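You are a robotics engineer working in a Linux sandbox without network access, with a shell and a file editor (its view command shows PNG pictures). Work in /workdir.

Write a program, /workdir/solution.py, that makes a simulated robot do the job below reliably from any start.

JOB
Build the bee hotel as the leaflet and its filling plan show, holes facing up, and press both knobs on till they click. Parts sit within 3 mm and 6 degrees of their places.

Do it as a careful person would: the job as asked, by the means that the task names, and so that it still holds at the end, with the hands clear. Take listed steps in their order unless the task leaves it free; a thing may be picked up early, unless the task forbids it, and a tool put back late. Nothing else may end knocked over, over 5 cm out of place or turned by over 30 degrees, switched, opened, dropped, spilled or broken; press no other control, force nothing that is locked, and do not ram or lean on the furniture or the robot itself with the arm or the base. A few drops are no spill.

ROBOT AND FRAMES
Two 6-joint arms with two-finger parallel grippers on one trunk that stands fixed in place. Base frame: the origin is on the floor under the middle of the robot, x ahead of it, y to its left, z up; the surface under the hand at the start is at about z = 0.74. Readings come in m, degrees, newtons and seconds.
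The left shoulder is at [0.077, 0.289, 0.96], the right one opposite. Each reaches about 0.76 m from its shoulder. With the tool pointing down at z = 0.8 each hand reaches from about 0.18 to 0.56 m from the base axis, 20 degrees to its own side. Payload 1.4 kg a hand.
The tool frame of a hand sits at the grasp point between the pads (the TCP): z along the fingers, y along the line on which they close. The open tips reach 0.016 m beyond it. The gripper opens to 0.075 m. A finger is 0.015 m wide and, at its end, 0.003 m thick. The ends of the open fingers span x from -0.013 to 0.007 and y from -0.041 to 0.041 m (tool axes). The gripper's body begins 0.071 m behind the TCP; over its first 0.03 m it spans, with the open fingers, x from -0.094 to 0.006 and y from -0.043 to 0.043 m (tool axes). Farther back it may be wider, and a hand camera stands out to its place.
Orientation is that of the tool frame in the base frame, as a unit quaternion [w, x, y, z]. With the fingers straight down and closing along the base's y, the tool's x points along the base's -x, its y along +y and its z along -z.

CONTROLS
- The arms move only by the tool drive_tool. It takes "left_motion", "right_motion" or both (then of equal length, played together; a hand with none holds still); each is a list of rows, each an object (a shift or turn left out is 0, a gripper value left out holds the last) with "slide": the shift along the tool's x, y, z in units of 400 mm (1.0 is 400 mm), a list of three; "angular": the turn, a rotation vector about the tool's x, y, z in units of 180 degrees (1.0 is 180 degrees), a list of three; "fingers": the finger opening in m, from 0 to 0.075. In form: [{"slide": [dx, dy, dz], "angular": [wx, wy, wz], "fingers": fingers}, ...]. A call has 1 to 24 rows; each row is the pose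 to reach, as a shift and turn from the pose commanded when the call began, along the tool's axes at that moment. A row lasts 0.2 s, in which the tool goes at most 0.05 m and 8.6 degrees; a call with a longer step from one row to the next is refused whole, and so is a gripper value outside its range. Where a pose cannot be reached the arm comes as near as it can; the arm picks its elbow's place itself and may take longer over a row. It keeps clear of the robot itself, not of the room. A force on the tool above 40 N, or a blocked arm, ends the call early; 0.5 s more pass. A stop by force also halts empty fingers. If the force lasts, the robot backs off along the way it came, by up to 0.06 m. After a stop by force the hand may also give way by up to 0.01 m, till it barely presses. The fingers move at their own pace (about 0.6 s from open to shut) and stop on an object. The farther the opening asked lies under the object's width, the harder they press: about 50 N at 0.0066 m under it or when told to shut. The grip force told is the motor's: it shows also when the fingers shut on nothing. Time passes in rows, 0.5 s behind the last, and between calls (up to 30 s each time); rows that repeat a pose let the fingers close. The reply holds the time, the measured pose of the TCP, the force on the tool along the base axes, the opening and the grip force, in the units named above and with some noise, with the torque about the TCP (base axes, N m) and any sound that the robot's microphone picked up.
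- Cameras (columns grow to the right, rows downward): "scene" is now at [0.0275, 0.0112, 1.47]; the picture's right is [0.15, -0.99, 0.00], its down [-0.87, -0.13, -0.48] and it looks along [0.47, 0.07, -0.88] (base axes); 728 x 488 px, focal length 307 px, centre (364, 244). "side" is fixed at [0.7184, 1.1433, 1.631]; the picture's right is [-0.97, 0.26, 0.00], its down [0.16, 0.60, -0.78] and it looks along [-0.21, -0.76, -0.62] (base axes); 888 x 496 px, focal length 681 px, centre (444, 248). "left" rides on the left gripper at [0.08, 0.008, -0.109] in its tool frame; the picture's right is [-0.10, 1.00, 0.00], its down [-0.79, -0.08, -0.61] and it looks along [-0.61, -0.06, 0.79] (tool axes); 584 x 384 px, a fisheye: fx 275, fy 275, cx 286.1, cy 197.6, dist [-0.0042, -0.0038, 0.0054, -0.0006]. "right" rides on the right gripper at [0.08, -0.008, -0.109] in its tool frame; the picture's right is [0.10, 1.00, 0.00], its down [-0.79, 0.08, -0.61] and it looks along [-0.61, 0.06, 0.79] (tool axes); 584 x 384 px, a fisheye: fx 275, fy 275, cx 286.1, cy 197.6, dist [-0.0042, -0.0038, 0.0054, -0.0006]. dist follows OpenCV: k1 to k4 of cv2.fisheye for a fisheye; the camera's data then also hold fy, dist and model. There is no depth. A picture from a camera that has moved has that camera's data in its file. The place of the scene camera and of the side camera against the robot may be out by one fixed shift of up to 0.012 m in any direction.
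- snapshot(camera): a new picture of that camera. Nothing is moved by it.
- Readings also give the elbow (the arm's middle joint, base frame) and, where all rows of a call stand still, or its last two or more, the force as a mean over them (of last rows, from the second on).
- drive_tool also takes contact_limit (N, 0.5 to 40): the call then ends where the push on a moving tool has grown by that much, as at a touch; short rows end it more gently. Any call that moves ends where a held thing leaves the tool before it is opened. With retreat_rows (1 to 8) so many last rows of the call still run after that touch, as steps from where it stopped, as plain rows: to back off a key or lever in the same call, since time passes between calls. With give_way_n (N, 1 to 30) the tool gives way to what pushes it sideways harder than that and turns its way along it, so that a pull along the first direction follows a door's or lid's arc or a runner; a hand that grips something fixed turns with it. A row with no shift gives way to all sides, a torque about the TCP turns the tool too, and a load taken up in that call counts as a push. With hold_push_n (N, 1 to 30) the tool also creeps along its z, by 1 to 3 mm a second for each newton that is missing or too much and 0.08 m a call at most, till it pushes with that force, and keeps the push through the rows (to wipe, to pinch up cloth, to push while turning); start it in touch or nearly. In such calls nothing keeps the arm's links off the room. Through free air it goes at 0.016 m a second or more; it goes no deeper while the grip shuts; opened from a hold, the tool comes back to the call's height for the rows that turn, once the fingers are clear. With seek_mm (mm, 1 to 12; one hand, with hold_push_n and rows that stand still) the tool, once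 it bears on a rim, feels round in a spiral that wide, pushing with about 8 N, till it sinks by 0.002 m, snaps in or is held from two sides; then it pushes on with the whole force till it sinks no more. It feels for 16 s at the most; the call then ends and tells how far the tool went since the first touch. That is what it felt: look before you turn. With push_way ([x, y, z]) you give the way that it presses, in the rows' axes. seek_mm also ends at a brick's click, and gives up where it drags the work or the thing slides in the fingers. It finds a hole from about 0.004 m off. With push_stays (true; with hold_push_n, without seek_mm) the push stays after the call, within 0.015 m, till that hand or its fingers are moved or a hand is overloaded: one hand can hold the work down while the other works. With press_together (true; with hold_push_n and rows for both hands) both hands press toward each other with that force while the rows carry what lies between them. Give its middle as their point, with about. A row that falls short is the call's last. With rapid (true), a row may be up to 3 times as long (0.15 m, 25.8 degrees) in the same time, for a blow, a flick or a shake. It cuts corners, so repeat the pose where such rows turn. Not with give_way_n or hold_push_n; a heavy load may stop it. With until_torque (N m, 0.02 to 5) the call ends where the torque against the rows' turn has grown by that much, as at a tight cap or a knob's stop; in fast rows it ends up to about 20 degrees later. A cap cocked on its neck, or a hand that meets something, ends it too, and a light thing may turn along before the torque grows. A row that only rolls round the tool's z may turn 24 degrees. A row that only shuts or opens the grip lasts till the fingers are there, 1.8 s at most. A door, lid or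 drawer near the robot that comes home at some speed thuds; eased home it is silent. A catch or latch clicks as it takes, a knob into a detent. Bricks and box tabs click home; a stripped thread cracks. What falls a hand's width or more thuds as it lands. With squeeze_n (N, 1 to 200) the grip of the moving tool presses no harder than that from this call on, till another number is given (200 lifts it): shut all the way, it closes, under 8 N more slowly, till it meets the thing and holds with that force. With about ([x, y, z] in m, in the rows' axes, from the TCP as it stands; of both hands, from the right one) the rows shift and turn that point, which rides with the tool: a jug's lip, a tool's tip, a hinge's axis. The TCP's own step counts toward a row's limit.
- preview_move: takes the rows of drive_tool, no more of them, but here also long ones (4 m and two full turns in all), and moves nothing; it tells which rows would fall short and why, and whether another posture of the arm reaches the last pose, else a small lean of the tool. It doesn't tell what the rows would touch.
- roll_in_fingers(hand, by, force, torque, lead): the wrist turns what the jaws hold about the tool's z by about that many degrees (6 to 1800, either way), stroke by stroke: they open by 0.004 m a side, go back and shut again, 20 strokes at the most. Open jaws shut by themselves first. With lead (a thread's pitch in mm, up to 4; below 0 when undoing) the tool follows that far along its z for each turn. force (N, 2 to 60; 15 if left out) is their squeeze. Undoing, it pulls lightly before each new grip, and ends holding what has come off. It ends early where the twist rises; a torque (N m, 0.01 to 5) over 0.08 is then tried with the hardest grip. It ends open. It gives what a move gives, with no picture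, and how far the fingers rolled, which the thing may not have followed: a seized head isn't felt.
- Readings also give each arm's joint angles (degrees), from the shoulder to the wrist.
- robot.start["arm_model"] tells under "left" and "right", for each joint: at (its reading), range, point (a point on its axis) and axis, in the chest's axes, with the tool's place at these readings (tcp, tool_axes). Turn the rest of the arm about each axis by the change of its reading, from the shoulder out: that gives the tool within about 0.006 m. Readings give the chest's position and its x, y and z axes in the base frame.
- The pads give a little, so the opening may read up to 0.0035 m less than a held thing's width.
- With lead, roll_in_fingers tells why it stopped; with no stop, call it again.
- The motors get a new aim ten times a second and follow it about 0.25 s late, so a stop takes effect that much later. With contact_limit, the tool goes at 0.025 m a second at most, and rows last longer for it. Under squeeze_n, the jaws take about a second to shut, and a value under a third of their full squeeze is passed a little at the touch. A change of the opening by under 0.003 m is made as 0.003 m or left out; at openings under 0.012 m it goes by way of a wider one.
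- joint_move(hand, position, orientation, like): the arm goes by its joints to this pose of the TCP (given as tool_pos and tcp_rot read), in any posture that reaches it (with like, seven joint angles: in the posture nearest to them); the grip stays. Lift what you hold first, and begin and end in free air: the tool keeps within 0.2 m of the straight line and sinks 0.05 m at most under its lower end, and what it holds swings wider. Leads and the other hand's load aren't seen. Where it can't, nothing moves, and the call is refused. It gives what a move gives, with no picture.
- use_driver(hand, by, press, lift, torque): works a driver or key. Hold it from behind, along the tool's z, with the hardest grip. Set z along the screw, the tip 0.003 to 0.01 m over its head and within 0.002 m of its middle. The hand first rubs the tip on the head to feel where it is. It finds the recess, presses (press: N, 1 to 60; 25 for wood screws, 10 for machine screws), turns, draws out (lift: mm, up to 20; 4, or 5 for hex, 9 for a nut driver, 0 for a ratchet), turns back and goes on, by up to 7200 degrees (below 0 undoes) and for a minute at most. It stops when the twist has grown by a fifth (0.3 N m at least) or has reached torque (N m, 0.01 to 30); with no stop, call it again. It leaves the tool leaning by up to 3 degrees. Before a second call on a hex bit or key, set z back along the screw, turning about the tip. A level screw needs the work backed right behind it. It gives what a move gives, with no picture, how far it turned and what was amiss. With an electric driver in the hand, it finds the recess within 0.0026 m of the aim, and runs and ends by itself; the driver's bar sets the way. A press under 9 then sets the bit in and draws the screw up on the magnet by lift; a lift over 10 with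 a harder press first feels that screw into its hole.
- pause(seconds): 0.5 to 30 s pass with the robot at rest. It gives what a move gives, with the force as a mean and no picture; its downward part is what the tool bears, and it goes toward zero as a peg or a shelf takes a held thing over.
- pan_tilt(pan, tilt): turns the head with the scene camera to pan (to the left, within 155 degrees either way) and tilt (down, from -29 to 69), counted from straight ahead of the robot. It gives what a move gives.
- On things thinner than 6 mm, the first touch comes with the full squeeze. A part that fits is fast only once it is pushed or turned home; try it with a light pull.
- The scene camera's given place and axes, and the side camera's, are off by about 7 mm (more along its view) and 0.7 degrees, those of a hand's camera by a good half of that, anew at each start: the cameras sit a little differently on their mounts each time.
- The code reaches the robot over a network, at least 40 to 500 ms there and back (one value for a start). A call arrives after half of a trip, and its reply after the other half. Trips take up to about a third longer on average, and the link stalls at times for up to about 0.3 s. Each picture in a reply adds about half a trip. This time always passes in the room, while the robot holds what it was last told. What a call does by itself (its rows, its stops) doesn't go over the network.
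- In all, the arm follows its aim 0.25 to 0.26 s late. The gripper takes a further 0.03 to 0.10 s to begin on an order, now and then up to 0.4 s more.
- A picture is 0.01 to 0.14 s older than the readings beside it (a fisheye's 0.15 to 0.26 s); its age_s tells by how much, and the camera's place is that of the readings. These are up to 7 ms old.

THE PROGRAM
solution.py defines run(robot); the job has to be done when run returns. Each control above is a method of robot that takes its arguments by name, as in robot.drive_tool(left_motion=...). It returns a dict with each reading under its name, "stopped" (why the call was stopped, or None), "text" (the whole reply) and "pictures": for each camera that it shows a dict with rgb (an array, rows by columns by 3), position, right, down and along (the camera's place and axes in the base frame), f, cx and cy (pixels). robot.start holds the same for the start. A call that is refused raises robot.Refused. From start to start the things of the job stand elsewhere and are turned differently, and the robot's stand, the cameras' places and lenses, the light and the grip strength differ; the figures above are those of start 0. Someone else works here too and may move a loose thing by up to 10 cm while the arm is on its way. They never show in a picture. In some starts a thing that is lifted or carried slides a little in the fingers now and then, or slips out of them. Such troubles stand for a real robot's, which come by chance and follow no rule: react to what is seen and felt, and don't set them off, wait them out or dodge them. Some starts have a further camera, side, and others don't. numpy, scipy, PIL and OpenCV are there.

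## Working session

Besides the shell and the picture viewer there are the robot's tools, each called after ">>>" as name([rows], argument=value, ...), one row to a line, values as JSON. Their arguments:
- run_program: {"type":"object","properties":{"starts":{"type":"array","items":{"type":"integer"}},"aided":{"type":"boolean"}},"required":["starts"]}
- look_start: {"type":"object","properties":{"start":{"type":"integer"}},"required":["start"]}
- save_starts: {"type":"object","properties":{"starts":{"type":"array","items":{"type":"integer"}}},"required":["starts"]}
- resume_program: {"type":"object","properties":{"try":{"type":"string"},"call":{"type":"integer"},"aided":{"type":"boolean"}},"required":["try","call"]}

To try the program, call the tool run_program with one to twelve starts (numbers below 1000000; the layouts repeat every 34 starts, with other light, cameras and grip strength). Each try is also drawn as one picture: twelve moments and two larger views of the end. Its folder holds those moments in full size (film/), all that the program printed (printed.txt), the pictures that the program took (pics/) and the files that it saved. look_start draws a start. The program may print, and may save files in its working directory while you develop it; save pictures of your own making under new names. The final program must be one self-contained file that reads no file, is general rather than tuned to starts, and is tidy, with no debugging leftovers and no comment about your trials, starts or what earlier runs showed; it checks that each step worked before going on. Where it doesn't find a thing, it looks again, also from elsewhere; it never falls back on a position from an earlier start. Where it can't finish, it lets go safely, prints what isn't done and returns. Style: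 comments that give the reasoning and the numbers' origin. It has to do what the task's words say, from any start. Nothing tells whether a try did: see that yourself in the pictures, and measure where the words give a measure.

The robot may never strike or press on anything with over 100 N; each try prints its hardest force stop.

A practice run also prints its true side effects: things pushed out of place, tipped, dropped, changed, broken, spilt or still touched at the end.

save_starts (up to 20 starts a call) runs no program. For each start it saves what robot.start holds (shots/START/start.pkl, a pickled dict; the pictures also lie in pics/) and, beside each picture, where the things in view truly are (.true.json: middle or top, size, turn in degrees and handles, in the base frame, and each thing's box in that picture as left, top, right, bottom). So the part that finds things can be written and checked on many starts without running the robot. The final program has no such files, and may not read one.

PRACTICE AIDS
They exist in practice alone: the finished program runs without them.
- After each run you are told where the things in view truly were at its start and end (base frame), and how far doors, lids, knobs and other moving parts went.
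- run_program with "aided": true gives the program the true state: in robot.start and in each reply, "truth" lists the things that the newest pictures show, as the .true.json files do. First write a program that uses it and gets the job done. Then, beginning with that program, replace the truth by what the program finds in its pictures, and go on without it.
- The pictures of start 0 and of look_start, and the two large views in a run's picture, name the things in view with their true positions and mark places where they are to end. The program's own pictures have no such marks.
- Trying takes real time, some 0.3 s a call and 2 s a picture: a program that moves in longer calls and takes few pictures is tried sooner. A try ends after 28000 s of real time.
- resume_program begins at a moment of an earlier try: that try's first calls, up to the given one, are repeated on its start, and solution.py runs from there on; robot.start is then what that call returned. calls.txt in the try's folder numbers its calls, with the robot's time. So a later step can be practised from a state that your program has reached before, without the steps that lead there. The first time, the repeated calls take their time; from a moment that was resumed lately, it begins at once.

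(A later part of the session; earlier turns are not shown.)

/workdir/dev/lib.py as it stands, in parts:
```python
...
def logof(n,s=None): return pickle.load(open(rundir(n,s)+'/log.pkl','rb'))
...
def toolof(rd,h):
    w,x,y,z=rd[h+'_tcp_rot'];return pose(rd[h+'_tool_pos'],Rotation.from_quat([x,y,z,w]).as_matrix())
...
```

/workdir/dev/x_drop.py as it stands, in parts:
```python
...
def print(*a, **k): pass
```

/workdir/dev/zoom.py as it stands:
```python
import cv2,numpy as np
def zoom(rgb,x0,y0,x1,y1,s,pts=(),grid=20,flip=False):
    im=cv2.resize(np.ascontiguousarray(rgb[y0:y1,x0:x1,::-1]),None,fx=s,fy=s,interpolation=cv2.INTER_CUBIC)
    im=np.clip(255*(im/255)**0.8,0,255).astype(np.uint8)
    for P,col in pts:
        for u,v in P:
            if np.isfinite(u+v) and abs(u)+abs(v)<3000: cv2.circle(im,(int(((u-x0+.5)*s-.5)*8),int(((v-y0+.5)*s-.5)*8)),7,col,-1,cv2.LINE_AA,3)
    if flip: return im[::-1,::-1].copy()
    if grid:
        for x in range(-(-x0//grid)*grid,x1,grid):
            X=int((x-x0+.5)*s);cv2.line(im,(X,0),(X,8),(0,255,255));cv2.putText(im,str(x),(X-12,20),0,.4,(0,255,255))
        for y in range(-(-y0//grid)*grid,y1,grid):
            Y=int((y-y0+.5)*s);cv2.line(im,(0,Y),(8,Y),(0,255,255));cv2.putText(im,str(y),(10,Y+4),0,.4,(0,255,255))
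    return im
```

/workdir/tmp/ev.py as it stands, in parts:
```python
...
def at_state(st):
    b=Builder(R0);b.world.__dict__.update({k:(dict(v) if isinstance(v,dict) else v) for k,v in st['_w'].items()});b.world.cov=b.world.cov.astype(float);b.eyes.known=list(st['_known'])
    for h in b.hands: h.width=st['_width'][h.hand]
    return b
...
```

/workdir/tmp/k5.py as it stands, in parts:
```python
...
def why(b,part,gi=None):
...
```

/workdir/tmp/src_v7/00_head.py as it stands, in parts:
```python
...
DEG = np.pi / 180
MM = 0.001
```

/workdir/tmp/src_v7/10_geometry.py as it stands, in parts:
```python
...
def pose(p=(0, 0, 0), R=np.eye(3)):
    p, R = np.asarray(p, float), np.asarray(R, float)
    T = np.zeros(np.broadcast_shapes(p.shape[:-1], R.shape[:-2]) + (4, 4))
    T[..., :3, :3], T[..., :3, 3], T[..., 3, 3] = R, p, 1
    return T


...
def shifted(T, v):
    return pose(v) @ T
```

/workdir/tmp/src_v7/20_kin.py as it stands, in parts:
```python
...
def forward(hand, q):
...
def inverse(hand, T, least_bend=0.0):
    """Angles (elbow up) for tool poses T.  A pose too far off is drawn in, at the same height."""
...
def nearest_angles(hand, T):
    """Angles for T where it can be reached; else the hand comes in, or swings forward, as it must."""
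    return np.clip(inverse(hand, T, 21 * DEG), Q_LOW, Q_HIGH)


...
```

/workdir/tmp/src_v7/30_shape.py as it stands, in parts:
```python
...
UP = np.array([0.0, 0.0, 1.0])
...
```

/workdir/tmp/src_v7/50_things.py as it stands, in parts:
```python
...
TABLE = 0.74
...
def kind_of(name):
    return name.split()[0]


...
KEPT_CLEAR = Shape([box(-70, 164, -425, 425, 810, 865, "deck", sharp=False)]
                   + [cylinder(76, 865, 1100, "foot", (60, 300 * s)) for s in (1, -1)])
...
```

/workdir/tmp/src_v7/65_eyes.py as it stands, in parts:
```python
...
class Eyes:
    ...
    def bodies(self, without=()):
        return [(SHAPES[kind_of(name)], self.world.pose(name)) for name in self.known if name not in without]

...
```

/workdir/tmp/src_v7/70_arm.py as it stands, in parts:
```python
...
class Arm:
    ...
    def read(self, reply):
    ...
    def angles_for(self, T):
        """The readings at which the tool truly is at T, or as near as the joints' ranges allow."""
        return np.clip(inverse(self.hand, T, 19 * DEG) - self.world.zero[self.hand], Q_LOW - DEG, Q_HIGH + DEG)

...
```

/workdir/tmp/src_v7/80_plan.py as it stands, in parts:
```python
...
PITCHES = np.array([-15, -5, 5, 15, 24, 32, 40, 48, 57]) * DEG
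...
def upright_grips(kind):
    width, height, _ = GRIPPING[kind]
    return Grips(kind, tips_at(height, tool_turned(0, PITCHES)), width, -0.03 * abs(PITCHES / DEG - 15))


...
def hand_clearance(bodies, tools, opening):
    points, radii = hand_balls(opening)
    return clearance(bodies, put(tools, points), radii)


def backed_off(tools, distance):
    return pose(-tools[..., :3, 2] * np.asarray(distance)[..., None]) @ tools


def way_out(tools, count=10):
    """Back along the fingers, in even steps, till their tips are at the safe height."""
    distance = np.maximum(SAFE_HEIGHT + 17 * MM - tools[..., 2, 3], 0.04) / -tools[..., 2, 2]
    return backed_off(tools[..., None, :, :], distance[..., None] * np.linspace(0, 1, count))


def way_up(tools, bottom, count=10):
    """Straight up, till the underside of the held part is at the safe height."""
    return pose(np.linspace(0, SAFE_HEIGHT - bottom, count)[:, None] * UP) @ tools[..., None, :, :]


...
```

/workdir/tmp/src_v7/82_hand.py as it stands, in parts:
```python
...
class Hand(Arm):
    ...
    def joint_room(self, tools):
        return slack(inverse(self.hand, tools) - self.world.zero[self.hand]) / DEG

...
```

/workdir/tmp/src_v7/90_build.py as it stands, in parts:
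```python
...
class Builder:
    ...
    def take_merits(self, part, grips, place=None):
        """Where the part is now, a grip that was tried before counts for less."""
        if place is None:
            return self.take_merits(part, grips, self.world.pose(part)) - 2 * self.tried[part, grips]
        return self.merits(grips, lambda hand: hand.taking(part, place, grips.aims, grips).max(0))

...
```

```bash
cd /workdir && python3 dev/show.py 24 138 400 457 trim | cut -c1-170; cat dev/multi.py; python3 dev/multi.py 24 "[(138,p) for p in (90,91,92,93,94,95,96,97,98,99,100,101)]" 4 0.75
```

```text
403 choose knob 1 hand=0 pitch=15.0 i=3 n=9 take=14.0 leave=14.0 to=house lie=1.0
406 p89l knob1:1.00
408 p90l knob1:1.00
410 grip knob 1 width=22.6 [-1.2 -1.3 -0.5 0.2 -0.2 0.1]
414 p91l knob1:0.86
414 held knob 1 loose=True [1.7 0.5 -1.7 1.5 -5.6 0.0]
414 p91l house:0.73
414 hover sides=(1, 1) room=19.3
416 p92l knob1:0.83
416 held knob 1 loose=False [-0.1 0.1 0.5 -0.0 0.0 -0.0]
416 p92l house:0.75
417 at knob 1 [0.2 0.3 16.0 0.1 -0.2 0.0] force=[4.6 -6.0 1.9]
418 at knob 1 [0.5 0.0 13.5 -0.2 -0.0 0.0] force=[2.3 -3.3 5.6]
418 wiggle 
420 at knob 1 [0.1 2.0 8.0 0.8 0.1 -0.0] force=[4.2 -5.9 -0.3]
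422 at knob 1 [-0.3 2.5 2.9 0.6 0.1 0.3] force=[-1.3 0.9 6.6]
423 at knob 1 [-0.6 2.7 2.1 0.6 0.2 0.3] force=[-2.5 2.8 9.9]
424 at knob 1 [-0.3 3.0 1.2 0.7 0.1 0.3] force=[-2.3 2.2 12.7]
425 HEARD snap
425 at knob 1 [-1.0 3.7 -0.4 1.0 0.3 0.2] force=[-2.7 2.1 15.2]
429 p93l house:0.71 knob1:0.80*
429 placed knob 1 [-2.4 -0.7 3.0 -0.3 -0.0 -0.0]
429 SETBACK knob 1 is not seated
434 choose knob 1 hand=1 pitch=15.0 i=3 n=9 take=14.0 leave=14.0 to=house lie=1.0
437 p95r knob1:1.00
439 p96r knob1:0.93
441 grip knob 1 width=22.6 [0.2 0.7 -1.3 -0.0 -0.0 0.0]
442 SHORT stopped in row 9 (right hand): the held thing left the tool; the commanded pose is now the
442 SETBACK the right arm's move was cut short (stopped in row 9 (right hand): the held thing left the tool)
447 missing ['knob 1']
450 missing ['knob 1']
450 p98r knob1:0.92
450 fallen knob 1 merit=67.6 flat=False at=[351.4 -39.8 865.4] z=[-0.4 -0.9 -0.0]
452 missing ['knob 1']
452 p99r knob1:0.84
452 fallen knob 1 merit=50.0 flat=False at=[352.6 -39.2 869.3] z=[0.3 0.2 0.9]
454 missing ['knob 1']
454 p100r knob1:0.85
454 fallen knob 1 merit=56.5 flat=False at=[352.9 -38.5 869.2] z=[-0.0 0.2 1.0]
454 ends knob 1 facing=47.8 ratio=25.459301
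456 choose knob 1 hand=1 pitch=24.0 i=4 n=9 take=13.4 leave=13.7 to=house lie=1.0
# multi.py RUN "[(start,pic),...]" cols scale [raw] : pictures of several tries with their fits -> tmp/a.png
exec(open('/workdir/dev/lib.py').read())
a=sys.argv;ims=[];sc=float(a[4]);raw=len(a)>5
for s,p in eval(a[2]):
    L=logof(int(a[1]),s);F=sorted((f for f in glob.glob(rundir(int(a[1]),s)+'/pics/*.png') if not os.path.basename(f).startswith('000')),key=lambda f:int(os.path.basename(f).split('_')[0]))
    im=cv2.imread(F[p-1]);im=np.clip(255*(im/255)**.75,0,255).astype(np.uint8);im=cv2.resize(im,None,fx=sc,fy=sc,interpolation=cv2.INTER_CUBIC);t=f'{s}/{p}'
    for e in L:
        if e['name']=='note' and e['tag_']=='fit' and e['kw']['pic']==p and e['kw']['_on'] is not None and not raw:
            k=e['kw'];t+=f" {k['name'][:3]}{k['match']}"
            for (x,y),on in zip((k['_px']+.5)*sc,k['_on']): cv2.circle(im,(int(x),int(y)),1,(0,255,0) if on else (0,0,255),-1)
    if 'scene' not in F[p-1]: im=im[::-1,::-1].copy()
    else: im=im[int(70*sc):int(454*sc),int(72*sc):int(656*sc)].copy()
    cv2.putText(im,t,(2,16),0,.5,(0,255,255),1);ims.append(im)
mont(ims,int(a[3]),'/workdir/tmp/a.png')
```

View /workdir/tmp/a.png

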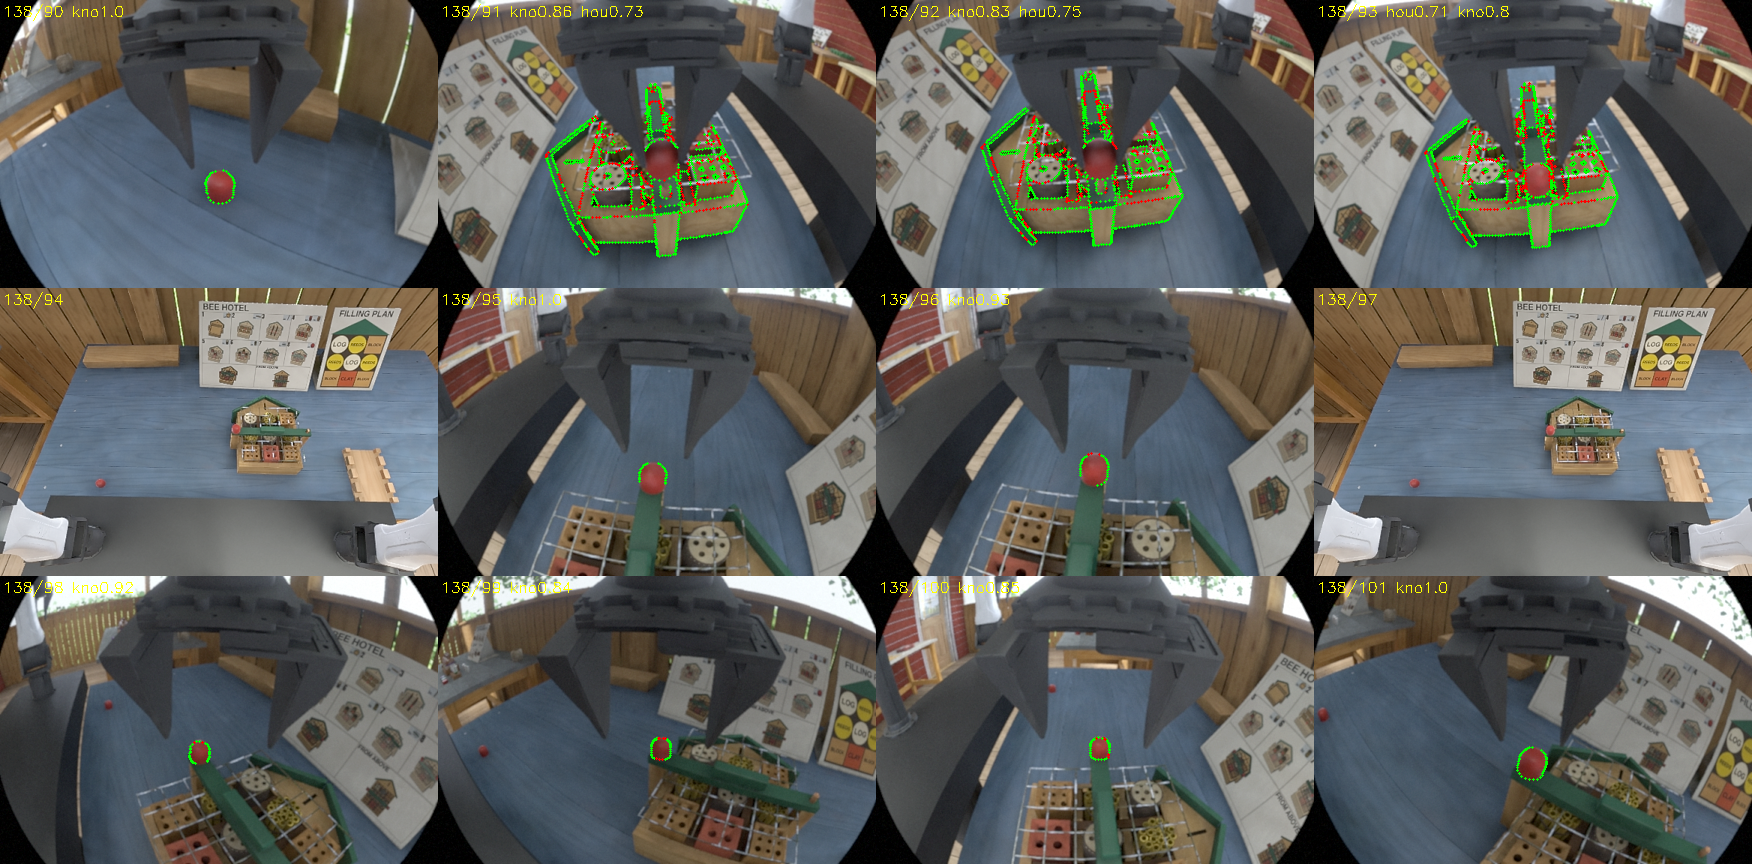

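```bash
cd /workdir && export OMP_NUM_THREADS=1 && cat > tmp/k11.py <<'E'
exec(open('/workdir/tmp/k5.py').read().split("if __name__=='__main__':\n  for s,pic,part in ((3")[0])
S=[e['kw'] for e in logof(24,142) if e['name']=='note' and e['tag_']=='state']
b=at_state(S[-1]);part='reeds 3'
print({h:(z/DEG).round(1) for h,z in b.world.zero.items()})
R=sorted(why(b,part),reverse=True)
for m,t in R[:8]: print('   ',round(m,1),t)
print(b.take_merits(part,upright_grips('reeds')).round(1))
g=upright_grips('reeds');T=b.world.pose(part);bodies=b.eyes.bodies([part])
for hand in b.hands:
  for i in range(9):
    tools=T@g.aims[i]
    jr=hand.joint_room(np.array([tools,shifted(tools,UP*25*MM),backed_off(tools,25*MM)])).min(0)
    em=forward(hand.hand,nearest_angles(hand.hand,way_out(tools)));lo=forward(hand.hand,nearest_angles(hand.hand,way_up(tools,TABLE)))
    r=lambda t,w,B: hand_clearance(B,t,w).min(-1)/MM
    K=[(KEPT_CLEAR,np.eye(4))];rd=lambda t:forward(hand.hand,hand.angles_for(t))
    A=np.array([jr,r(em,.052,bodies),r(lo,.043,bodies),r(rd(em),.052,K),r(rd(lo),.043,K)])
    j=A.min(0).argmax();print(hand.hand,PITCHES[i]/DEG,j,A[:,j].round(1))
E
python3 tmp/k11.py; grep -l . runs/*_start{6,40,74,108}/printed.txt 2>/dev/null | head; python3 dev/show.py 21 108 0 1000 at,held | grep -E "choose reeds|approach"
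```

```text
{'left': array([0.6, 0.4, 0.1, 1.7, 3. , 0.9]), 'right': array([ 1.6,  0.2, -0.1, -2.2, -0.4, -2.4])}
reeds 3 mid [ 390. -405.  783.] z [0. 0. 1.] x [ 0.65 -0.76  0.  ] low 0.0
    -10.6 g2 r i30 joint 14 tips 2.6(reeds 1) empty 5 loaded 5(rack) part -11
    -10.6 g2 r i27 joint 35 tips -1.1(reeds 1) empty 1 loaded -3(reeds 1) part -11
    -10.6 g0 r i8 joint 24 tips 0.0(reeds 1) empty 6 loaded 3(reeds 1) part -11
    -10.6 g2 r i9 joint 36 tips 1.5(reeds 1) empty 4 loaded -1(reeds 1) part -11
    -10.6 g1 r i12 joint 17 tips 3.2(reeds 1) empty -2 loaded 2(rack) part -11
    -10.6 g1 r i11 joint 23 tips -0.6(reeds 1) empty 3 loaded -1(reeds 1) part -11
    -10.6 g2 r i29 joint 25 tips 2.5(reeds 1) empty 7 loaded 3(reeds 1) part -11
    -10.6 g1 r i9 joint 39 tips -0.6(reeds 1) empty 2 loaded -3(reeds 1) part -11
[[-41.2 -40.9 -40.6 -40.3 -40.6 -40.8 -41.  -41.3 -41.6]
 [-22.6 -22.4 -21.9 -25.4 -25.2 -23.2 -24.6 -24.3 -26.1]]
left -14.999999999999998 0 [-20.3  30.   30.   30.   30. ]
left -5.0 0 [-20.3  30.   30.   30.   30. ]
left 5.0 0 [-20.3  30.   30.   30.   30. ]
left 14.999999999999998 0 [-20.3  30.   30.   30.   30. ]
left 24.0 0 [-20.3  30.   30.   30.   30. ]
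left 32.0 19 [-20.3  28.2  30.   30.   30. ]
left 40.0 0 [-20.3  30.   30.   30.   30. ]
left 48.0 21 [-20.3  30.   30.   30.   30. ]
left 57.0 0 [-20.3  30.   30.   30.   30. ]
right -14.999999999999998 0 [11.5  8.6  4.6 30.  30. ]
right -5.0 0 [24.2  8.9  4.7 30.  30. ]
right 5.0 0 [36.1  9.2  4.8 30.  30. ]
right 14.999999999999998 0 [47.4  9.5  5.1 30.  30. ]
right 24.0 0 [40.4  9.8  5.5 30.  30. ]
right 32.0 0 [32.7 10.4  6.2 30.  30. ]
right 40.0 0 [25.1 11.1  7.1 30.  30. ]
right 48.0 0 [17.9 11.8  7.9 30.  30. ]
right 57.0 0 [10.5 12.4  8.5 24.4 30. ]
runs/022_start6/printed.txt
runs/023_start6/printed.txt
runs/010_start40/printed.txt
runs/019_start108/printed.txt
runs/021_start108/printed.txt
```

```bash
cd /workdir && export OMP_NUM_THREADS=1 && cat > tmp/k12.py <<'E'
exec(open('/workdir/tmp/k5.py').read().split("if __name__=='__main__':\n  for s,pic,part in ((3")[0])
S=[e['kw'] for e in logof(24,142) if e['name']=='note' and e['tag_']=='state']
last=None
for st in S:
    b=at_state(st);r=str({n:tuple((b.world.pose(n)[:2,3]/MM/5).round().astype(int)*5) for n in b.eyes.known if 'reeds' in n}).replace('np.int64','')
    if r!=last: print(st['_pic'],r)
    last=r
E
python3 tmp/k12.py; python3 dev/show.py 24 142 0 16;  python3 dev/show.py 24 142 0 400 | grep -E "reeds|missing" | cut -c1-200| head -50; python3 dev/multi.py 24 "[(142,1)]" 1 2
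```

```text
1 {}
2 {'reeds 1': ((390), (-420)), 'reeds 2': ((460), (-420)), 'reeds 3': ((380), (-405))}
4 {'reeds 1': ((400), (-420)), 'reeds 2': ((470), (-420)), 'reeds 3': ((390), (-405))}
10 {'reeds 1': ((400), (-415)), 'reeds 2': ((470), (-420)), 'reeds 3': ((390), (-405))}
13 {'reeds 1': ((405), (-415)), 'reeds 2': ((470), (-420)), 'reeds 3': ((390), (-405))}
15 {'reeds 1': ((400), (-415)), 'reeds 2': ((470), (-420)), 'reeds 3': ((390), (-405))}
18 {'reeds 1': ((400), (-420)), 'reeds 2': ((470), (-420)), 'reeds 3': ((390), (-405))}
30 {'reeds 1': ((400), (-415)), 'reeds 2': ((470), (-415)), 'reeds 3': ((390), (-405))}
59 {'reeds 1': ((400), (-415)), 'reeds 2': ((470), (-420)), 'reeds 3': ((390), (-405))}
61 {'reeds 1': ((400), (-415)), 'reeds 2': ((470), (-415)), 'reeds 3': ((390), (-405))}
62 {'reeds 1': ((400), (-415)), 'reeds 2': ((470), (-420)), 'reeds 3': ((390), (-405))}
69 {'reeds 1': ((400), (-415)), 'reeds 2': ((470), (-415)), 'reeds 3': ((390), (-405))}
72 {'reeds 1': ((400), (-415)), 'reeds 2': ((410), (55)), 'reeds 3': ((390), (-405))}
73 {'reeds 1': ((400), (-415)), 'reeds 2': ((420), (65)), 'reeds 3': ((390), (-405))}
74 {'reeds 1': ((400), (-415)), 'reeds 2': ((415), (60)), 'reeds 3': ((390), (-405))}
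8 p1s leaflet:0.83 plan:0.94 house:0.97 rack:0.92 guard:0.92 clay:0.93 reeds1:0.93 reeds2:0.93 reeds3:0.60 log1:0.99 log2:0.94 block1:0.96 block2:0.97 block3:0.92 knob1:1.00 knob2:1.00
11 p2l left:0.96 house:0.95 clay:0.86
16 p3r right:0.94 house:0.94 block2:0.96
8 p1s leaflet:0.83 plan:0.94 house:0.97 rack:0.92 guard:0.92 clay:0.93 reeds1:0.93 reeds2:0.93 reeds3:0.60 log1:0.99 log2:0.94 block1:0.96 block2:0.97 block3:0.92 knob1:1.00 knob2:1.00
22 p5r rack:0.84 long1:0.96 reeds3:0.26 reeds1:0.00 block3:0.91 reeds2:0.97
51 p11r rack:0.87 long2:0.96 reeds3:0.23 reeds1:0.00
85 p18r rack:0.78 short2:0.81 reeds3:0.11 reeds1:0.00
109 p23r rack:0.81 short1:0.87 reeds3:0.20 reeds1:0.00
111 p24r rack:0.79 short1:0.89 reeds3:0.17
145 missing ['clay']
148 missing ['clay']
210 p46r block3:0.89 reeds1:1.00
290 p64r log2:0.98 reeds3:0.12
292 p65r log2:0.99 reeds3:0.29
314 choose reeds 2 hand=1 pitch=24.0 i=4 n=9 take=13.7 leave=8.0 to=house lie=1.0
317 p70r reeds2:0.88
319 p71r reeds2:0.90
321 grip reeds 2 width=42.6 [-1.7 0.8 0.1 0.1 -0.3 0.0]
325 p72r reeds2:0.64
325 held reeds 2 loose=False [0.8 -0.2 -8.3 0.0 -0.4 0.0]
327 p73r reeds2:0.64
327 held reeds 2 loose=False [0.7 -0.2 -8.2 0.0 -0.3 0.0]
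328 at reeds 2 [3.6 4.7 71.1 7.1 -6.9 0.6] force=[-0.3 0.8 1.6]
333 at reeds 2 [-0.7 -1.7 38.4 0.1 -0.5 -0.1] force=[-7.3 -5.7 -1.4]
334 at reeds 2 [0.8 -0.3 19.5 0.0 -0.4 -0.2] force=[-0.3 -0.2 1.8]
335 at reeds 2 [0.4 -0.5 2.5 0.0 -0.4 -0.2] force=[1.6 1.3 3.4]
338 p74r house:0.84 reeds2:0.72
338 placed reeds 2 [0.4 -0.0 0.3 0.0 0.3 0.0]
343 choose reeds 3 hand=1 pitch=5.0 i=2 n=9 take=-21.9 leave=5.2 to=house lie=1.0
343 SETBACK there is no room to take reeds 3 and set it down
346 choose reeds 3 hand=1 pitch=5.0 i=2 n=9 take=-21.9 leave=5.2 to=house lie=1.0
346 SETBACK there is no room to take reeds 3 and set it down
349 choose reeds 3 hand=1 pitch=5.0 i=2 n=9 take=-21.9 leave=5.2 to=house lie=1.0
349 SETBACK there is no room to take reeds 3 and set it down
352 choose reeds 3 hand=1 pitch=5.0 i=2 n=9 take=-21.9 leave=5.2 to=house lie=1.0
352 SETBACK there is no room to take reeds 3 and set it down
355 choose reeds 3 hand=1 pitch=5.0 i=2 n=9 take=-21.9 leave=5.2 to=house lie=1.0
355 SETBACK there is no room to take reeds 3 and set it down
358 choose reeds 3 hand=1 pitch=5.0 i=2 n=9 take=-21.9 leave=5.2 to=house lie=1.0
358 SETBACK there is no room to take reeds 3 and set it down
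361 choose reeds 3 hand=1 pitch=5.0 i=2 n=9 take=-21.9 leave=5.2 to=house lie=1.0
361 SETBACK there is no room to take reeds 3 and set it down
364 choose reeds 3 hand=1 pitch=5.0 i=2 n=9 take=-21.9 leave=5.2 to=house lie=1.0
364 SETBACK there is no room to take reeds 3 and set it down
367 choose reeds 3 hand=1 pitch=5.0 i=2 n=9 take=-21.9 leave=5.2 to=house lie=1.0
367 SETBACK there is no room to take reeds 3 and set it down
370 choose reeds 3 hand=1 pitch=5.0 i=2 n=9 take=-21.9 leave=5.2 to=house lie=1.0
370 SETBACK there is no room to take reeds 3 and set it down
373 choose reeds 3 hand=1 pitch=5.0 i=2 n=9 take=-21.9 leave=5.2 to=house lie=1.0
373 SETBACK there is no room to take reeds 3 and set it down
376 choose reeds 3 hand=1 pitch=5.0 i=2 n=9 take=-21.9 leave=5.2 to=house lie=1.0
376 SETBACK there is no room to take reeds 3 and set it down
379 choose reeds 3 hand=1 pitch=5.0 i=2 n=9 take=-21.9 leave=5.2 to=house lie=1.0
```

View /workdir/tmp/a.png

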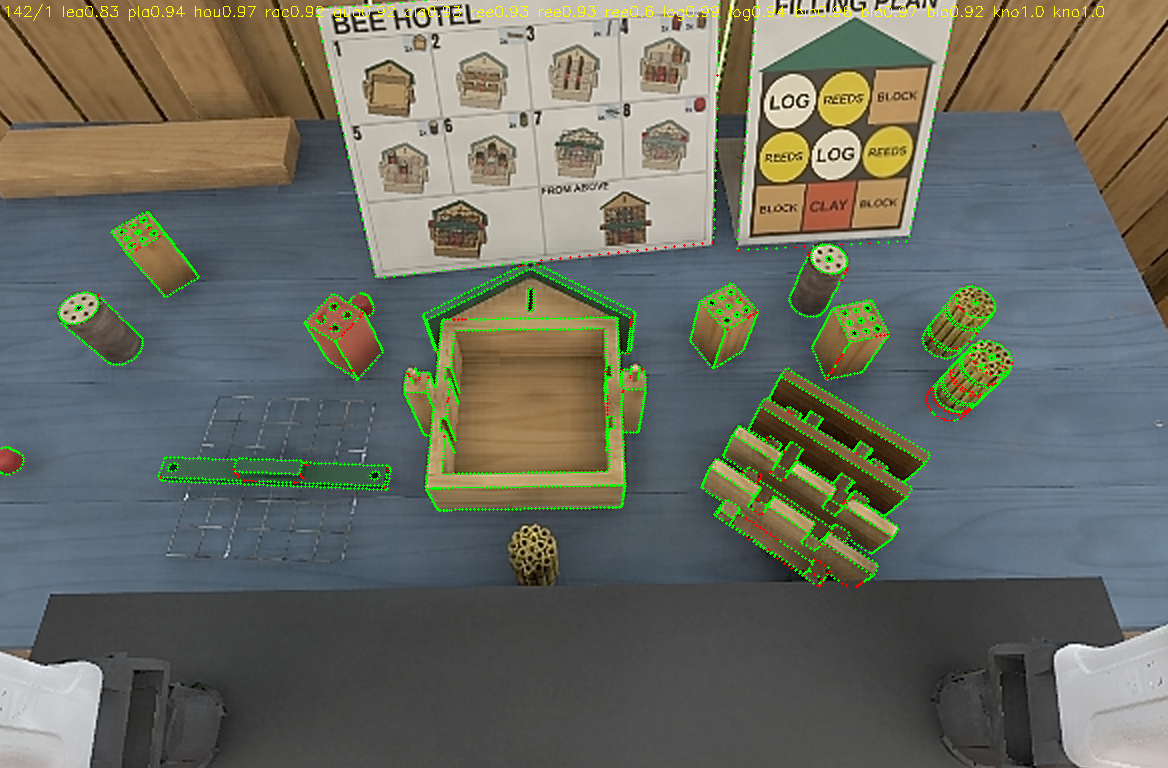

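```bash
cd /workdir && python3 dev/show.py 24 130 440 560 trim | cut -c1-150
```

```text
442 p95l knob2:1.00
444 p96l knob2:1.00
446 grip knob 2 width=22.6 [0.8 0.6 1.1 -0.2 0.1 0.1]
449 p97l knob2:0.88
449 held knob 2 loose=True [0.5 0.4 0.8 3.4 -0.0 0.0]
449 p97l house:0.83
449 hover sides=(1, 1) room=15.6
451 p98l knob2:0.72
451 held knob 2 loose=False [0.3 -0.2 1.2 -0.0 -0.0 0.0]
451 p98l house:0.81
452 at knob 2 [0.4 -1.5 16.9 -0.5 -0.5 0.2] force=[-4.1 3.8 -0.6]
453 at knob 2 [-0.5 -0.4 16.3 -0.2 -0.3 0.0] force=[2.8 -2.1 0.7]
453 wiggle 
456 at knob 2 [2.4 3.0 12.8 0.2 0.1 0.0] force=[2.9 -3.6 0.7]
457 at knob 2 [2.1 2.1 11.2 -0.5 -0.3 0.2] force=[-2.2 3.1 1.2]
457 wiggle 
461 at knob 2 [-1.1 -1.3 11.1 0.2 0.1 -0.8] force=[6.5 -6.7 2.1]
461 retry 
464 p99l knob2:0.77
464 held knob 2 loose=True [0.0 -0.6 1.5 -3.5 -0.0 0.0]
464 p99l house:0.73
464 hover sides=(1, -1) room=-12.1
466 p100l knob2:0.55
466 held knob 2 loose=False [0.1 -0.1 0.0 -0.0 -0.0 0.0]
466 p100l house:0.67
467 at knob 2 [-4.3 4.6 19.2 -0.6 -0.5 0.0] force=[-10.5 10.0 -3.7]
468 at knob 2 [-4.2 5.2 13.0 0.4 0.2 -0.0] force=[-7.3 6.8 2.9]
468 wiggle 
470 at knob 2 [-4.9 2.9 12.7 -0.2 0.3 -0.1] force=[3.6 -2.5 5.5]
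470 wiggle 
472 at knob 2 [-5.9 3.2 12.6 -0.1 0.6 -0.4] force=[3.3 -3.1 6.5]
472 retry 
473 SETBACK this grip on knob 2 does not suit its place
475 p101l knob2:0.82
475 held knob 2 loose=False [-0.0 -0.1 1.1 -0.1 0.0 -0.0]
475 hover sides=(1, 1) room=3.6
477 p102l knob2:0.85
477 held knob 2 loose=False [0.4 0.1 1.6 -0.1 -0.0 0.0]
478 at knob 2 [-0.4 0.1 6.2 0.1 0.2 -0.1] force=[0.4 1.4 1.7]
479 at knob 2 [0.3 -0.1 -3.3 0.1 -0.0 -0.1] force=[-0.7 0.9 3.2]
482 p103l knob2:1.00
482 placed knob 2 [0.7 0.4 -0.1 -0.0 0.0 0.0]
487 choose knob 2 hand=0 pitch=24.0 i=4 n=9 take=11.7 leave=10.5 to=house lie=1.0
490 p105l knob2:1.00
492 p106l knob2:1.00
494 grip knob 2 width=22.6 [0.4 -0.3 -0.7 -0.1 0.2 -0.0]
497 p107l knob2:0.84
497 held knob 2 loose=False [0.7 -0.0 0.8 0.0 -0.0 0.0]
497 p107l house:0.79
497 hover sides=(1, 1) room=11.9
499 p108l knob2:0.81
499 held knob 2 loose=False [0.9 -0.0 0.7 0.0 0.0 0.0]
499 p108l house:0.77
500 at knob 2 [0.9 -0.3 20.9 -0.2 -0.4 0.0] force=[-7.1 9.4 -5.0]
501 at knob 2 [0.1 -0.7 14.8 -0.6 -0.6 0.0] force=[3.7 -4.4 3.5]
501 wiggle 
503 at knob 2 [3.7 -1.5 14.8 -0.7 -0.8 0.1] force=[5.7 -6.9 1.1]
503 wiggle 
506 at knob 2 [-2.9 -0.8 13.6 0.0 0.0 -0.6] force=[4.0 -5.0 2.4]
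506 retry 
509 p109l knob2:0.71
509 held knob 2 loose=True [0.6 -1.9 0.4 -6.7 -1.8 0.0]
509 p109l house:0.78
509 hover sides=(1, -1) room=-20.2
511 p110l knob2:0.63
511 held knob 2 loose=False [0.1 -0.0 -0.8 -0.0 0.0 0.0]
511 p110l house:0.77
513 at knob 2 [-0.7 0.3 18.8 -0.1 -0.1 0.0] force=[1.0 -1.0 -1.0]
514 at knob 2 [0.8 -1.7 13.0 -0.7 -0.7 0.1] force=[5.2 -6.2 3.3]
514 wiggle 
516 at knob 2 [0.5 -1.9 12.5 -0.5 -0.1 -0.5] force=[-1.6 3.0 2.7]
516 wiggle 
519 at knob 2 [0.4 -1.9 12.4 -0.5 -0.1 -0.2] force=[-4.6 6.0 0.1]
519 retry 
522 p111l knob2:0.66
522 held knob 2 loose=False [0.3 -0.1 1.1 -0.1 -0.0 0.0]
522 p111l house:0.80
522 hover sides=(-1, 1) room=11.7
524 p112l knob2:0.72
524 held knob 2 loose=True [0.5 -0.7 1.1 -2.7 -0.7 0.0]
524 p112l house:0.80
525 at knob 2 [0.3 0.5 15.5 -0.1 -0.0 -0.1] force=[-12.0 13.4 -3.2]
526 at knob 2 [0.7 -0.0 13.8 -0.5 -0.3 -0.1] force=[6.4 -7.4 2.1]
526 wiggle 
529 at knob 2 [-0.3 1.2 10.1 0.2 0.1 0.1] force=[8.6 -10.8 0.9]
530 at knob 2 [-0.4 1.6 5.3 -0.0 -0.1 0.3] force=[3.3 -5.0 2.4]
532 at knob 2 [-1.5 1.7 4.2 0.1 0.4 0.1] force=[-4.1 4.0 4.4]
533 at knob 2 [-2.3 1.8 2.9 0.1 0.7 0.0] force=[-0.4 -0.1 10.9]
534 at knob 2 [-2.2 2.6 2.2 0.3 0.7 0.0] force=[-0.6 -0.6 14.4]
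535 at knob 2 [-2.4 2.8 1.7 0.3 0.7 0.0] force=[-3.9 3.7 15.9]
536 HEARD snap
536 at knob 2 [-3.0 3.5 0.1 0.6 0.9 0.0] force=[-1.3 1.9 19.1]
540 p113l house:0.79 knob2:1.00
540 placed knob 2 [-0.0 -0.3 0.2 0.1 -0.0 -0.0]
```

```bash
cd /workdir && cat dev/calls.py; python3 dev/calls.py 24 130 447 461 left | cut -c1-200; python3 dev/show.py 24 130 440 560 | grep trim;  python3 dev/multi.py 24 "[(130,p) for p in (97,98,99,100,107,108,110,112)]" 4 0.8
```

```text
# calls.py RUN START from to hand: poses by call
exec(open('/workdir/dev/lib.py').read())
a=sys.argv;L=[e for e in logof(int(a[1]),a[2]) if e['name']!='note'];h=a[5]
for i in range(int(a[3]),int(a[4])+1):
    e=L[i]
    if 'refused' in e: print(i,e['name'],'REFUSED',e['refused'][:150]);continue
    r=e['rep']
    if h+'_tcp_rot' not in r: continue
    w,x,y,z=r[h+'_tcp_rot'];T=pose(r[h+'_tool_pos'],Rotation.from_quat([x,y,z,w]).as_matrix())
    print(i,e['name'][:5],len(e['kw'].get(h+'_motion',[])),(T[:3,3]/MM).round().astype(int),'z',T[:3,2].round(2),'q',(inverse(h,T)/DEG).round().astype(int),'w',round(r[h+'_width']/MM),'F',np.round(r[h+'_wrist_force']).astype(int),(r['stopped'] or '')[:18],str(r.get(h+' hand fell short',''))[:110])
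447 drive 19 [553 170 905] z [ 0.08 -0.34 -0.94] q [-13  58 -56 -12 -18 -57] w 23 F [ 2  0 -2]  
448 drive 19 [410 -97 912] z [ 0.2  -0.3  -0.93] q [-49  54 -49 -26  -3 -11] w 23 F [ 7 -6  1]  
450 drive 12 [413 -95 903] z [ 0.22 -0.35 -0.91] q [-48  49 -36 -36  -4 -11] w 23 F [ 4 -6  1]  
452 drive 16 [411 -98 893] z [ 0.2  -0.31 -0.93] q [-48  53 -43 -32  -3 -10] w 23 F [-4  4 -1]  
453 drive 10 [410 -97 893] z [ 0.19 -0.3  -0.93] q [-48  53 -43 -31  -3 -11] w 23 F [ 3 -2  1]  
454 drive 24 [415 -93 890] z [ 0.18 -0.31 -0.93] q [-48  54 -44 -31  -4 -12] w 23 F [ 11 -14   2]  
455 drive 24 [413 -94 889] z [ 0.19 -0.3  -0.94] q [-48  54 -44 -31  -3 -11] w 23 F [ 2 -3  0]  
456 drive 1 [413 -94 889] z [ 0.19 -0.3  -0.94] q [-48  54 -44 -31  -3 -11] w 23 F [ 3 -4  1]  
457 drive 9 [412 -94 888] z [ 0.2  -0.31 -0.93] q [-48  53 -41 -33  -4 -11] w 23 F [-2  3  1]  
458 drive 24 [409 -97 889] z [ 0.19 -0.29 -0.94] q [-49  54 -44 -31  -3 -11] w 23 F [ 2 -2  2]  
459 drive 24 [409 -95 888] z [ 0.2  -0.31 -0.93] q [-48  52 -39 -34  -4 -11] w 23 F [ 1 -1 -1]  
460 drive 24 [411 -96 888] z [ 0.19 -0.3  -0.94] q [-48  54 -44 -31  -4 -11] w 23 F [ 5 -7  1]  
461 drive 1 [411 -96 888] z [ 0.19 -0.3  -0.94] q [-48  54 -44 -31  -4 -11] w 23 F [ 6 -7  2]  
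452 trim trim=[1.2 7.0 -12.6 12.8 -2.1 -2.4]
467 trim trim=[-0.1 14.6 -15.4 14.6 0.2 -0.2]
478 trim trim=[0.2 1.2 2.3 -5.9 -0.5 1.4]
500 trim trim=[0.0 2.9 4.8 -3.5 -1.3 0.1]
513 trim trim=[0.6 4.4 -2.2 -0.8 -0.9 -0.6]
525 trim trim=[-0.7 3.6 -8.1 5.3 0.7 1.7]
```

View /workdir/tmp/a.png

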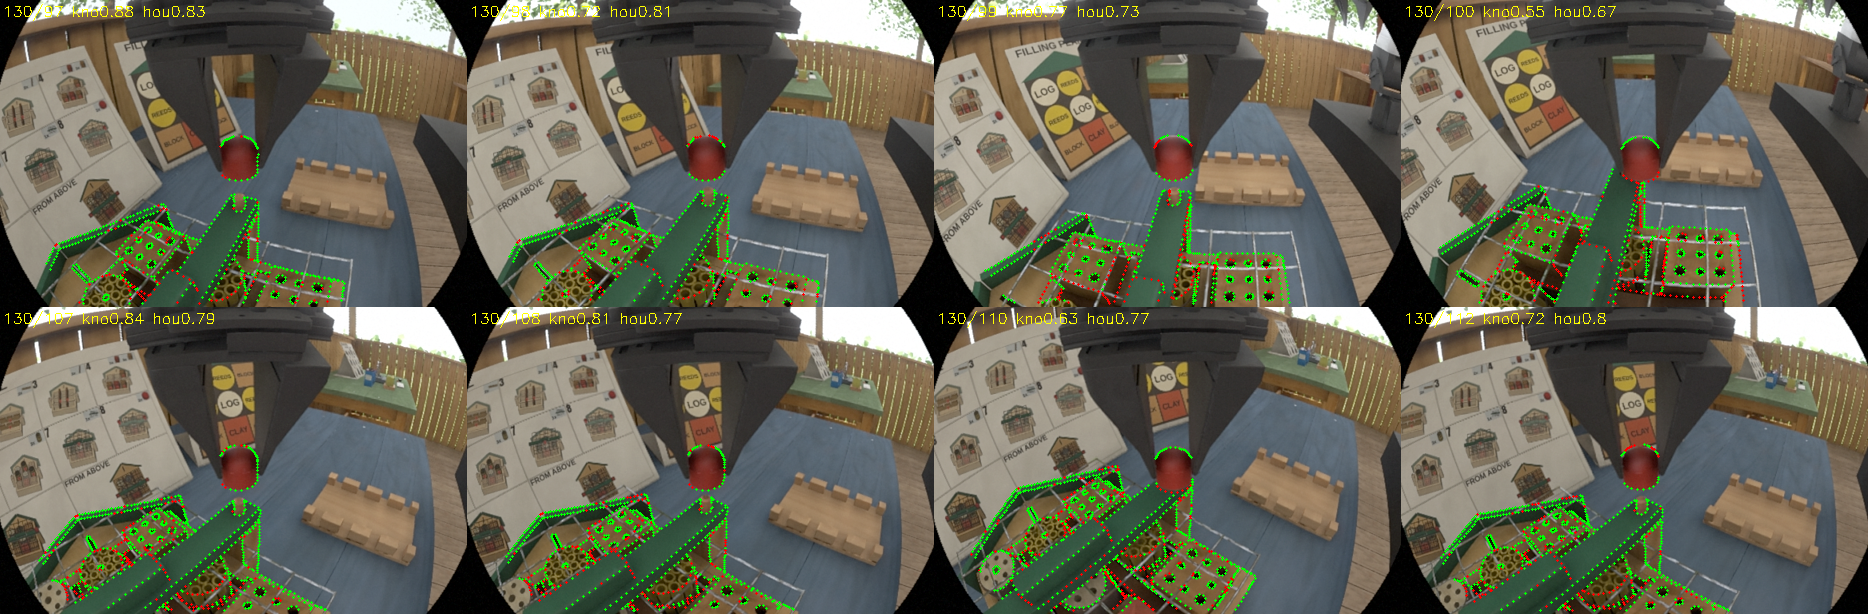

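```bash
cd /workdir && export OMP_NUM_THREADS=1 && cat > tmp/k13.py <<'E'
exec(open('/workdir/dev/lib.py').read())
rows=[]
for n in (18,19,20,21,22,23,24):
  for d in glob.glob(f'/workdir/runs/{n:03d}_start*'):
    try:L=pickle.load(open(d+'/log.pkl','rb'))
    except Exception: continue
    cur=None;rd=None
    for e in L:
        if e['name']!='note':
            if 'rep' in e and 'left_width' in e['rep']: rd=e['rep']
            continue
        k,t=e['kw'],e['tag_']
        if t=='choose':
            cur=None
            if isinstance(k.get('to','house'),str): cur=dict(n=n,s=d.split('start')[1],kind=kind_of(k['part']),hand=['left','right'][k['hand']],pitch=k['pitch'],w=0,R=0,q=None,trim=None)
        elif cur is None: continue
        elif t=='trim' and cur['q'] is None: cur['q']=inverse(cur['hand'],toolof(rd,cur['hand']))/DEG;cur['trim']=k['trim']/10;rows.append(cur)
        elif t=='wiggle': cur['w']+=1
        elif t=='retry': cur['R']+=1
pickle.dump(rows,open('/workdir/tmp/ins.pkl','wb'))
for kinds in (('knob',),('guard',),('long',),('short',),('block','clay'),('log','reeds')):
    print(kinds,end=': ')
    for lo,hi in ((-80,-45),(-45,-35),(-35,-20),(-20,0),(0,90)):
        R=[r for r in rows if r['kind'] in kinds and lo<=r['q'][2]<hi]
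        if R: print(f"[{lo},{hi}) n={len(R)} w={np.mean([r['w']>0 for r in R]):.2f} R={sum(r['R']>0 for r in R)}",end=' | ')
    print()
for lo,hi in ((-80,-45),(-45,-35),(-35,-20),(-20,0),(0,90)):
    R=[r for r in rows if lo<=r['q'][2]<hi];print(lo,hi,np.std([r['trim'] for r in R],0).round(2))
for r in rows:
    if r['R']: print(r['n'],r['s'],r['kind'],r['R'],round(r['pitch']),r['q'].round(),r['trim'].round(1))
E
python3 tmp/k13.py
```

```text
('knob',): [-80,-45) n=3 w=0.67 R=0 | [-45,-35) n=19 w=0.63 R=2 | [-35,-20) n=12 w=0.17 R=0 | [-20,0) n=28 w=0.39 R=5 | [0,90) n=21 w=0.14 R=1 | 
('guard',): [-80,-45) n=1 w=0.00 R=0 | [-45,-35) n=6 w=0.83 R=1 | [-35,-20) n=9 w=0.44 R=0 | [-20,0) n=13 w=0.15 R=0 | [0,90) n=10 w=0.30 R=0 | 
('long',): [-20,0) n=38 w=0.16 R=2 | [0,90) n=88 w=0.11 R=8 | 
('short',): [-45,-35) n=7 w=0.71 R=2 | [-35,-20) n=19 w=0.26 R=0 | [-20,0) n=52 w=0.02 R=0 | [0,90) n=32 w=0.25 R=1 | 
('block', 'clay'): [-35,-20) n=8 w=0.50 R=0 | [-20,0) n=81 w=0.07 R=1 | [0,90) n=97 w=0.05 R=0 | 
('log', 'reeds'): [-45,-35) n=1 w=0.00 R=0 | [-35,-20) n=17 w=0.12 R=1 | [-20,0) n=120 w=0.07 R=1 | [0,90) n=69 w=0.03 R=0 | 
-80 -45 [0.06 0.23 0.4  0.34 0.11 0.12]
-45 -35 [0.09 1.1  1.25 2.66 0.15 0.14]
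-35 -20 [0.07 0.2  0.41 0.36 0.17 0.14]
-20 0 [0.08 0.16 0.33 0.47 0.19 0.13]
0 90 [0.09 0.18 0.26 0.28 0.19 0.15]
18 59 long 1 5 [ 60.  27.   7. -47. -18.  34.] [-0.   0.   0.6 -0.6 -0.2  0.2]
18 54 long 1 24 [ 37.  30.   6. -72.   9.  56.] [-0.   0.3  0.1  0.  -0.  -0. ]
19 104 long 4 5 [ 38.   9.  30. -56. -14.  51.] [-0.1 -0.   0.1 -0.3  0.2 -0. ]
19 104 long 4 5 [ 36.  11.  32. -60. -12.  53.] [-0.1 -0.2  0.2 -0.4  0.  -0. ]
19 102 block 1 15 [-37.  39. -18. -44.   6.  37.] [-0.  -0.  -0.6  0.7  0.   0.1]
19 105 log 1 40 [-39.  38.  -4. -79. -11.   4.] [-0.1  0.2 -0.4  0.4 -0.1  0.2]
22 4 long 4 15 [ 47.  28.   4. -60.  -8.  42.] [-0.   0.1  0.3 -0.   0.1  0.3]
22 10 long 1 5 [ 41.  36.  -6. -52. -12.  49.] [ 0.  -0.1 -0.4  0.3 -0.6 -0.3]
22 9 long 3 -5 [ 46.  25.  14. -46. -21.  46.] [-0.   0.   0.  -0.3 -0.   0.1]
23 8 short 1 5 [ 34.  53. -36. -41.  -4. -34.] [ 0.2 -4.7  3.7 11.1 -0.  -0.2]
23 8 short 1 5 [ 35.  51. -35. -40.  -5. -36.] [ 0.3 -4.   5.3 10.7  0.3  0.2]
23 2 log 1 24 [-42.  46. -30. -42. -18.  -9.] [-0.   0.1 -0.7  0.8 -0.1  0.2]
23 11 long 4 5 [ 46.  30.   3. -50. -14.  51.] [-0.1  0.1  0.4 -0.3  0.1  0.1]
23 11 guard 1 32 [-36.  50. -40. -30. -26. -50.] [ 0.   0.1 -0.7  0.7  0.1 -0.1]
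23 11 knob 1 32 [-29.  27.   4. -60.  -9. -15.] [ 0.  -0.1 -0.1 -0.1 -0.1  0.1]
23 11 knob 4 24 [ 16.  28.  -2. -39.  22.  60.] [ 0.   0.   0.2 -0.3 -0.  -0. ]
23 11 knob 4 5 [ 23.  37. -17. -23.   7.  70.] [ 0.   0.2  0.3 -0.3  0.1  0.1]
23 11 knob 3 -5 [ 11.  35. -12. -23.   7. -84.] [ 0.   0.4 -0.2 -0.   0.2  0. ]
23 11 knob 2 -5 [  13.   32.   -8.  -25.    3. -100.] [ 0.   0.1  0.2 -0.2 -0.1  0.1]
23 3 short 4 40 [ 23.   6.  36. -76. -12. -19.] [ 0.   0.1  0.2 -0.  -0.1  0. ]
23 5 long 1 15 [-32.  13.  28. -71.  -7. -58.] [-0.   0.   0.1  0.1  0.3 -0.2]
24 149 long 1 5 [ 57.  43. -17. -38. -17.  38.] [-0.1 -0.  -0.3  0.1  0.1  0.2]
24 130 knob 2 24 [-48.  53. -43. -32.  -3. -10.] [ 0.1  0.7 -1.3  1.3 -0.2 -0.2]
24 130 knob 2 24 [-49.  53. -44. -30.   3.   4.] [ 0.   0.3  0.5 -0.3 -0.1  0. ]
24 138 knob 4 5 [ 16.  46.  -1. -50.   5. 113.] [-0.5 -0.4  2.9  6.5 -0.8 -0.5]
```

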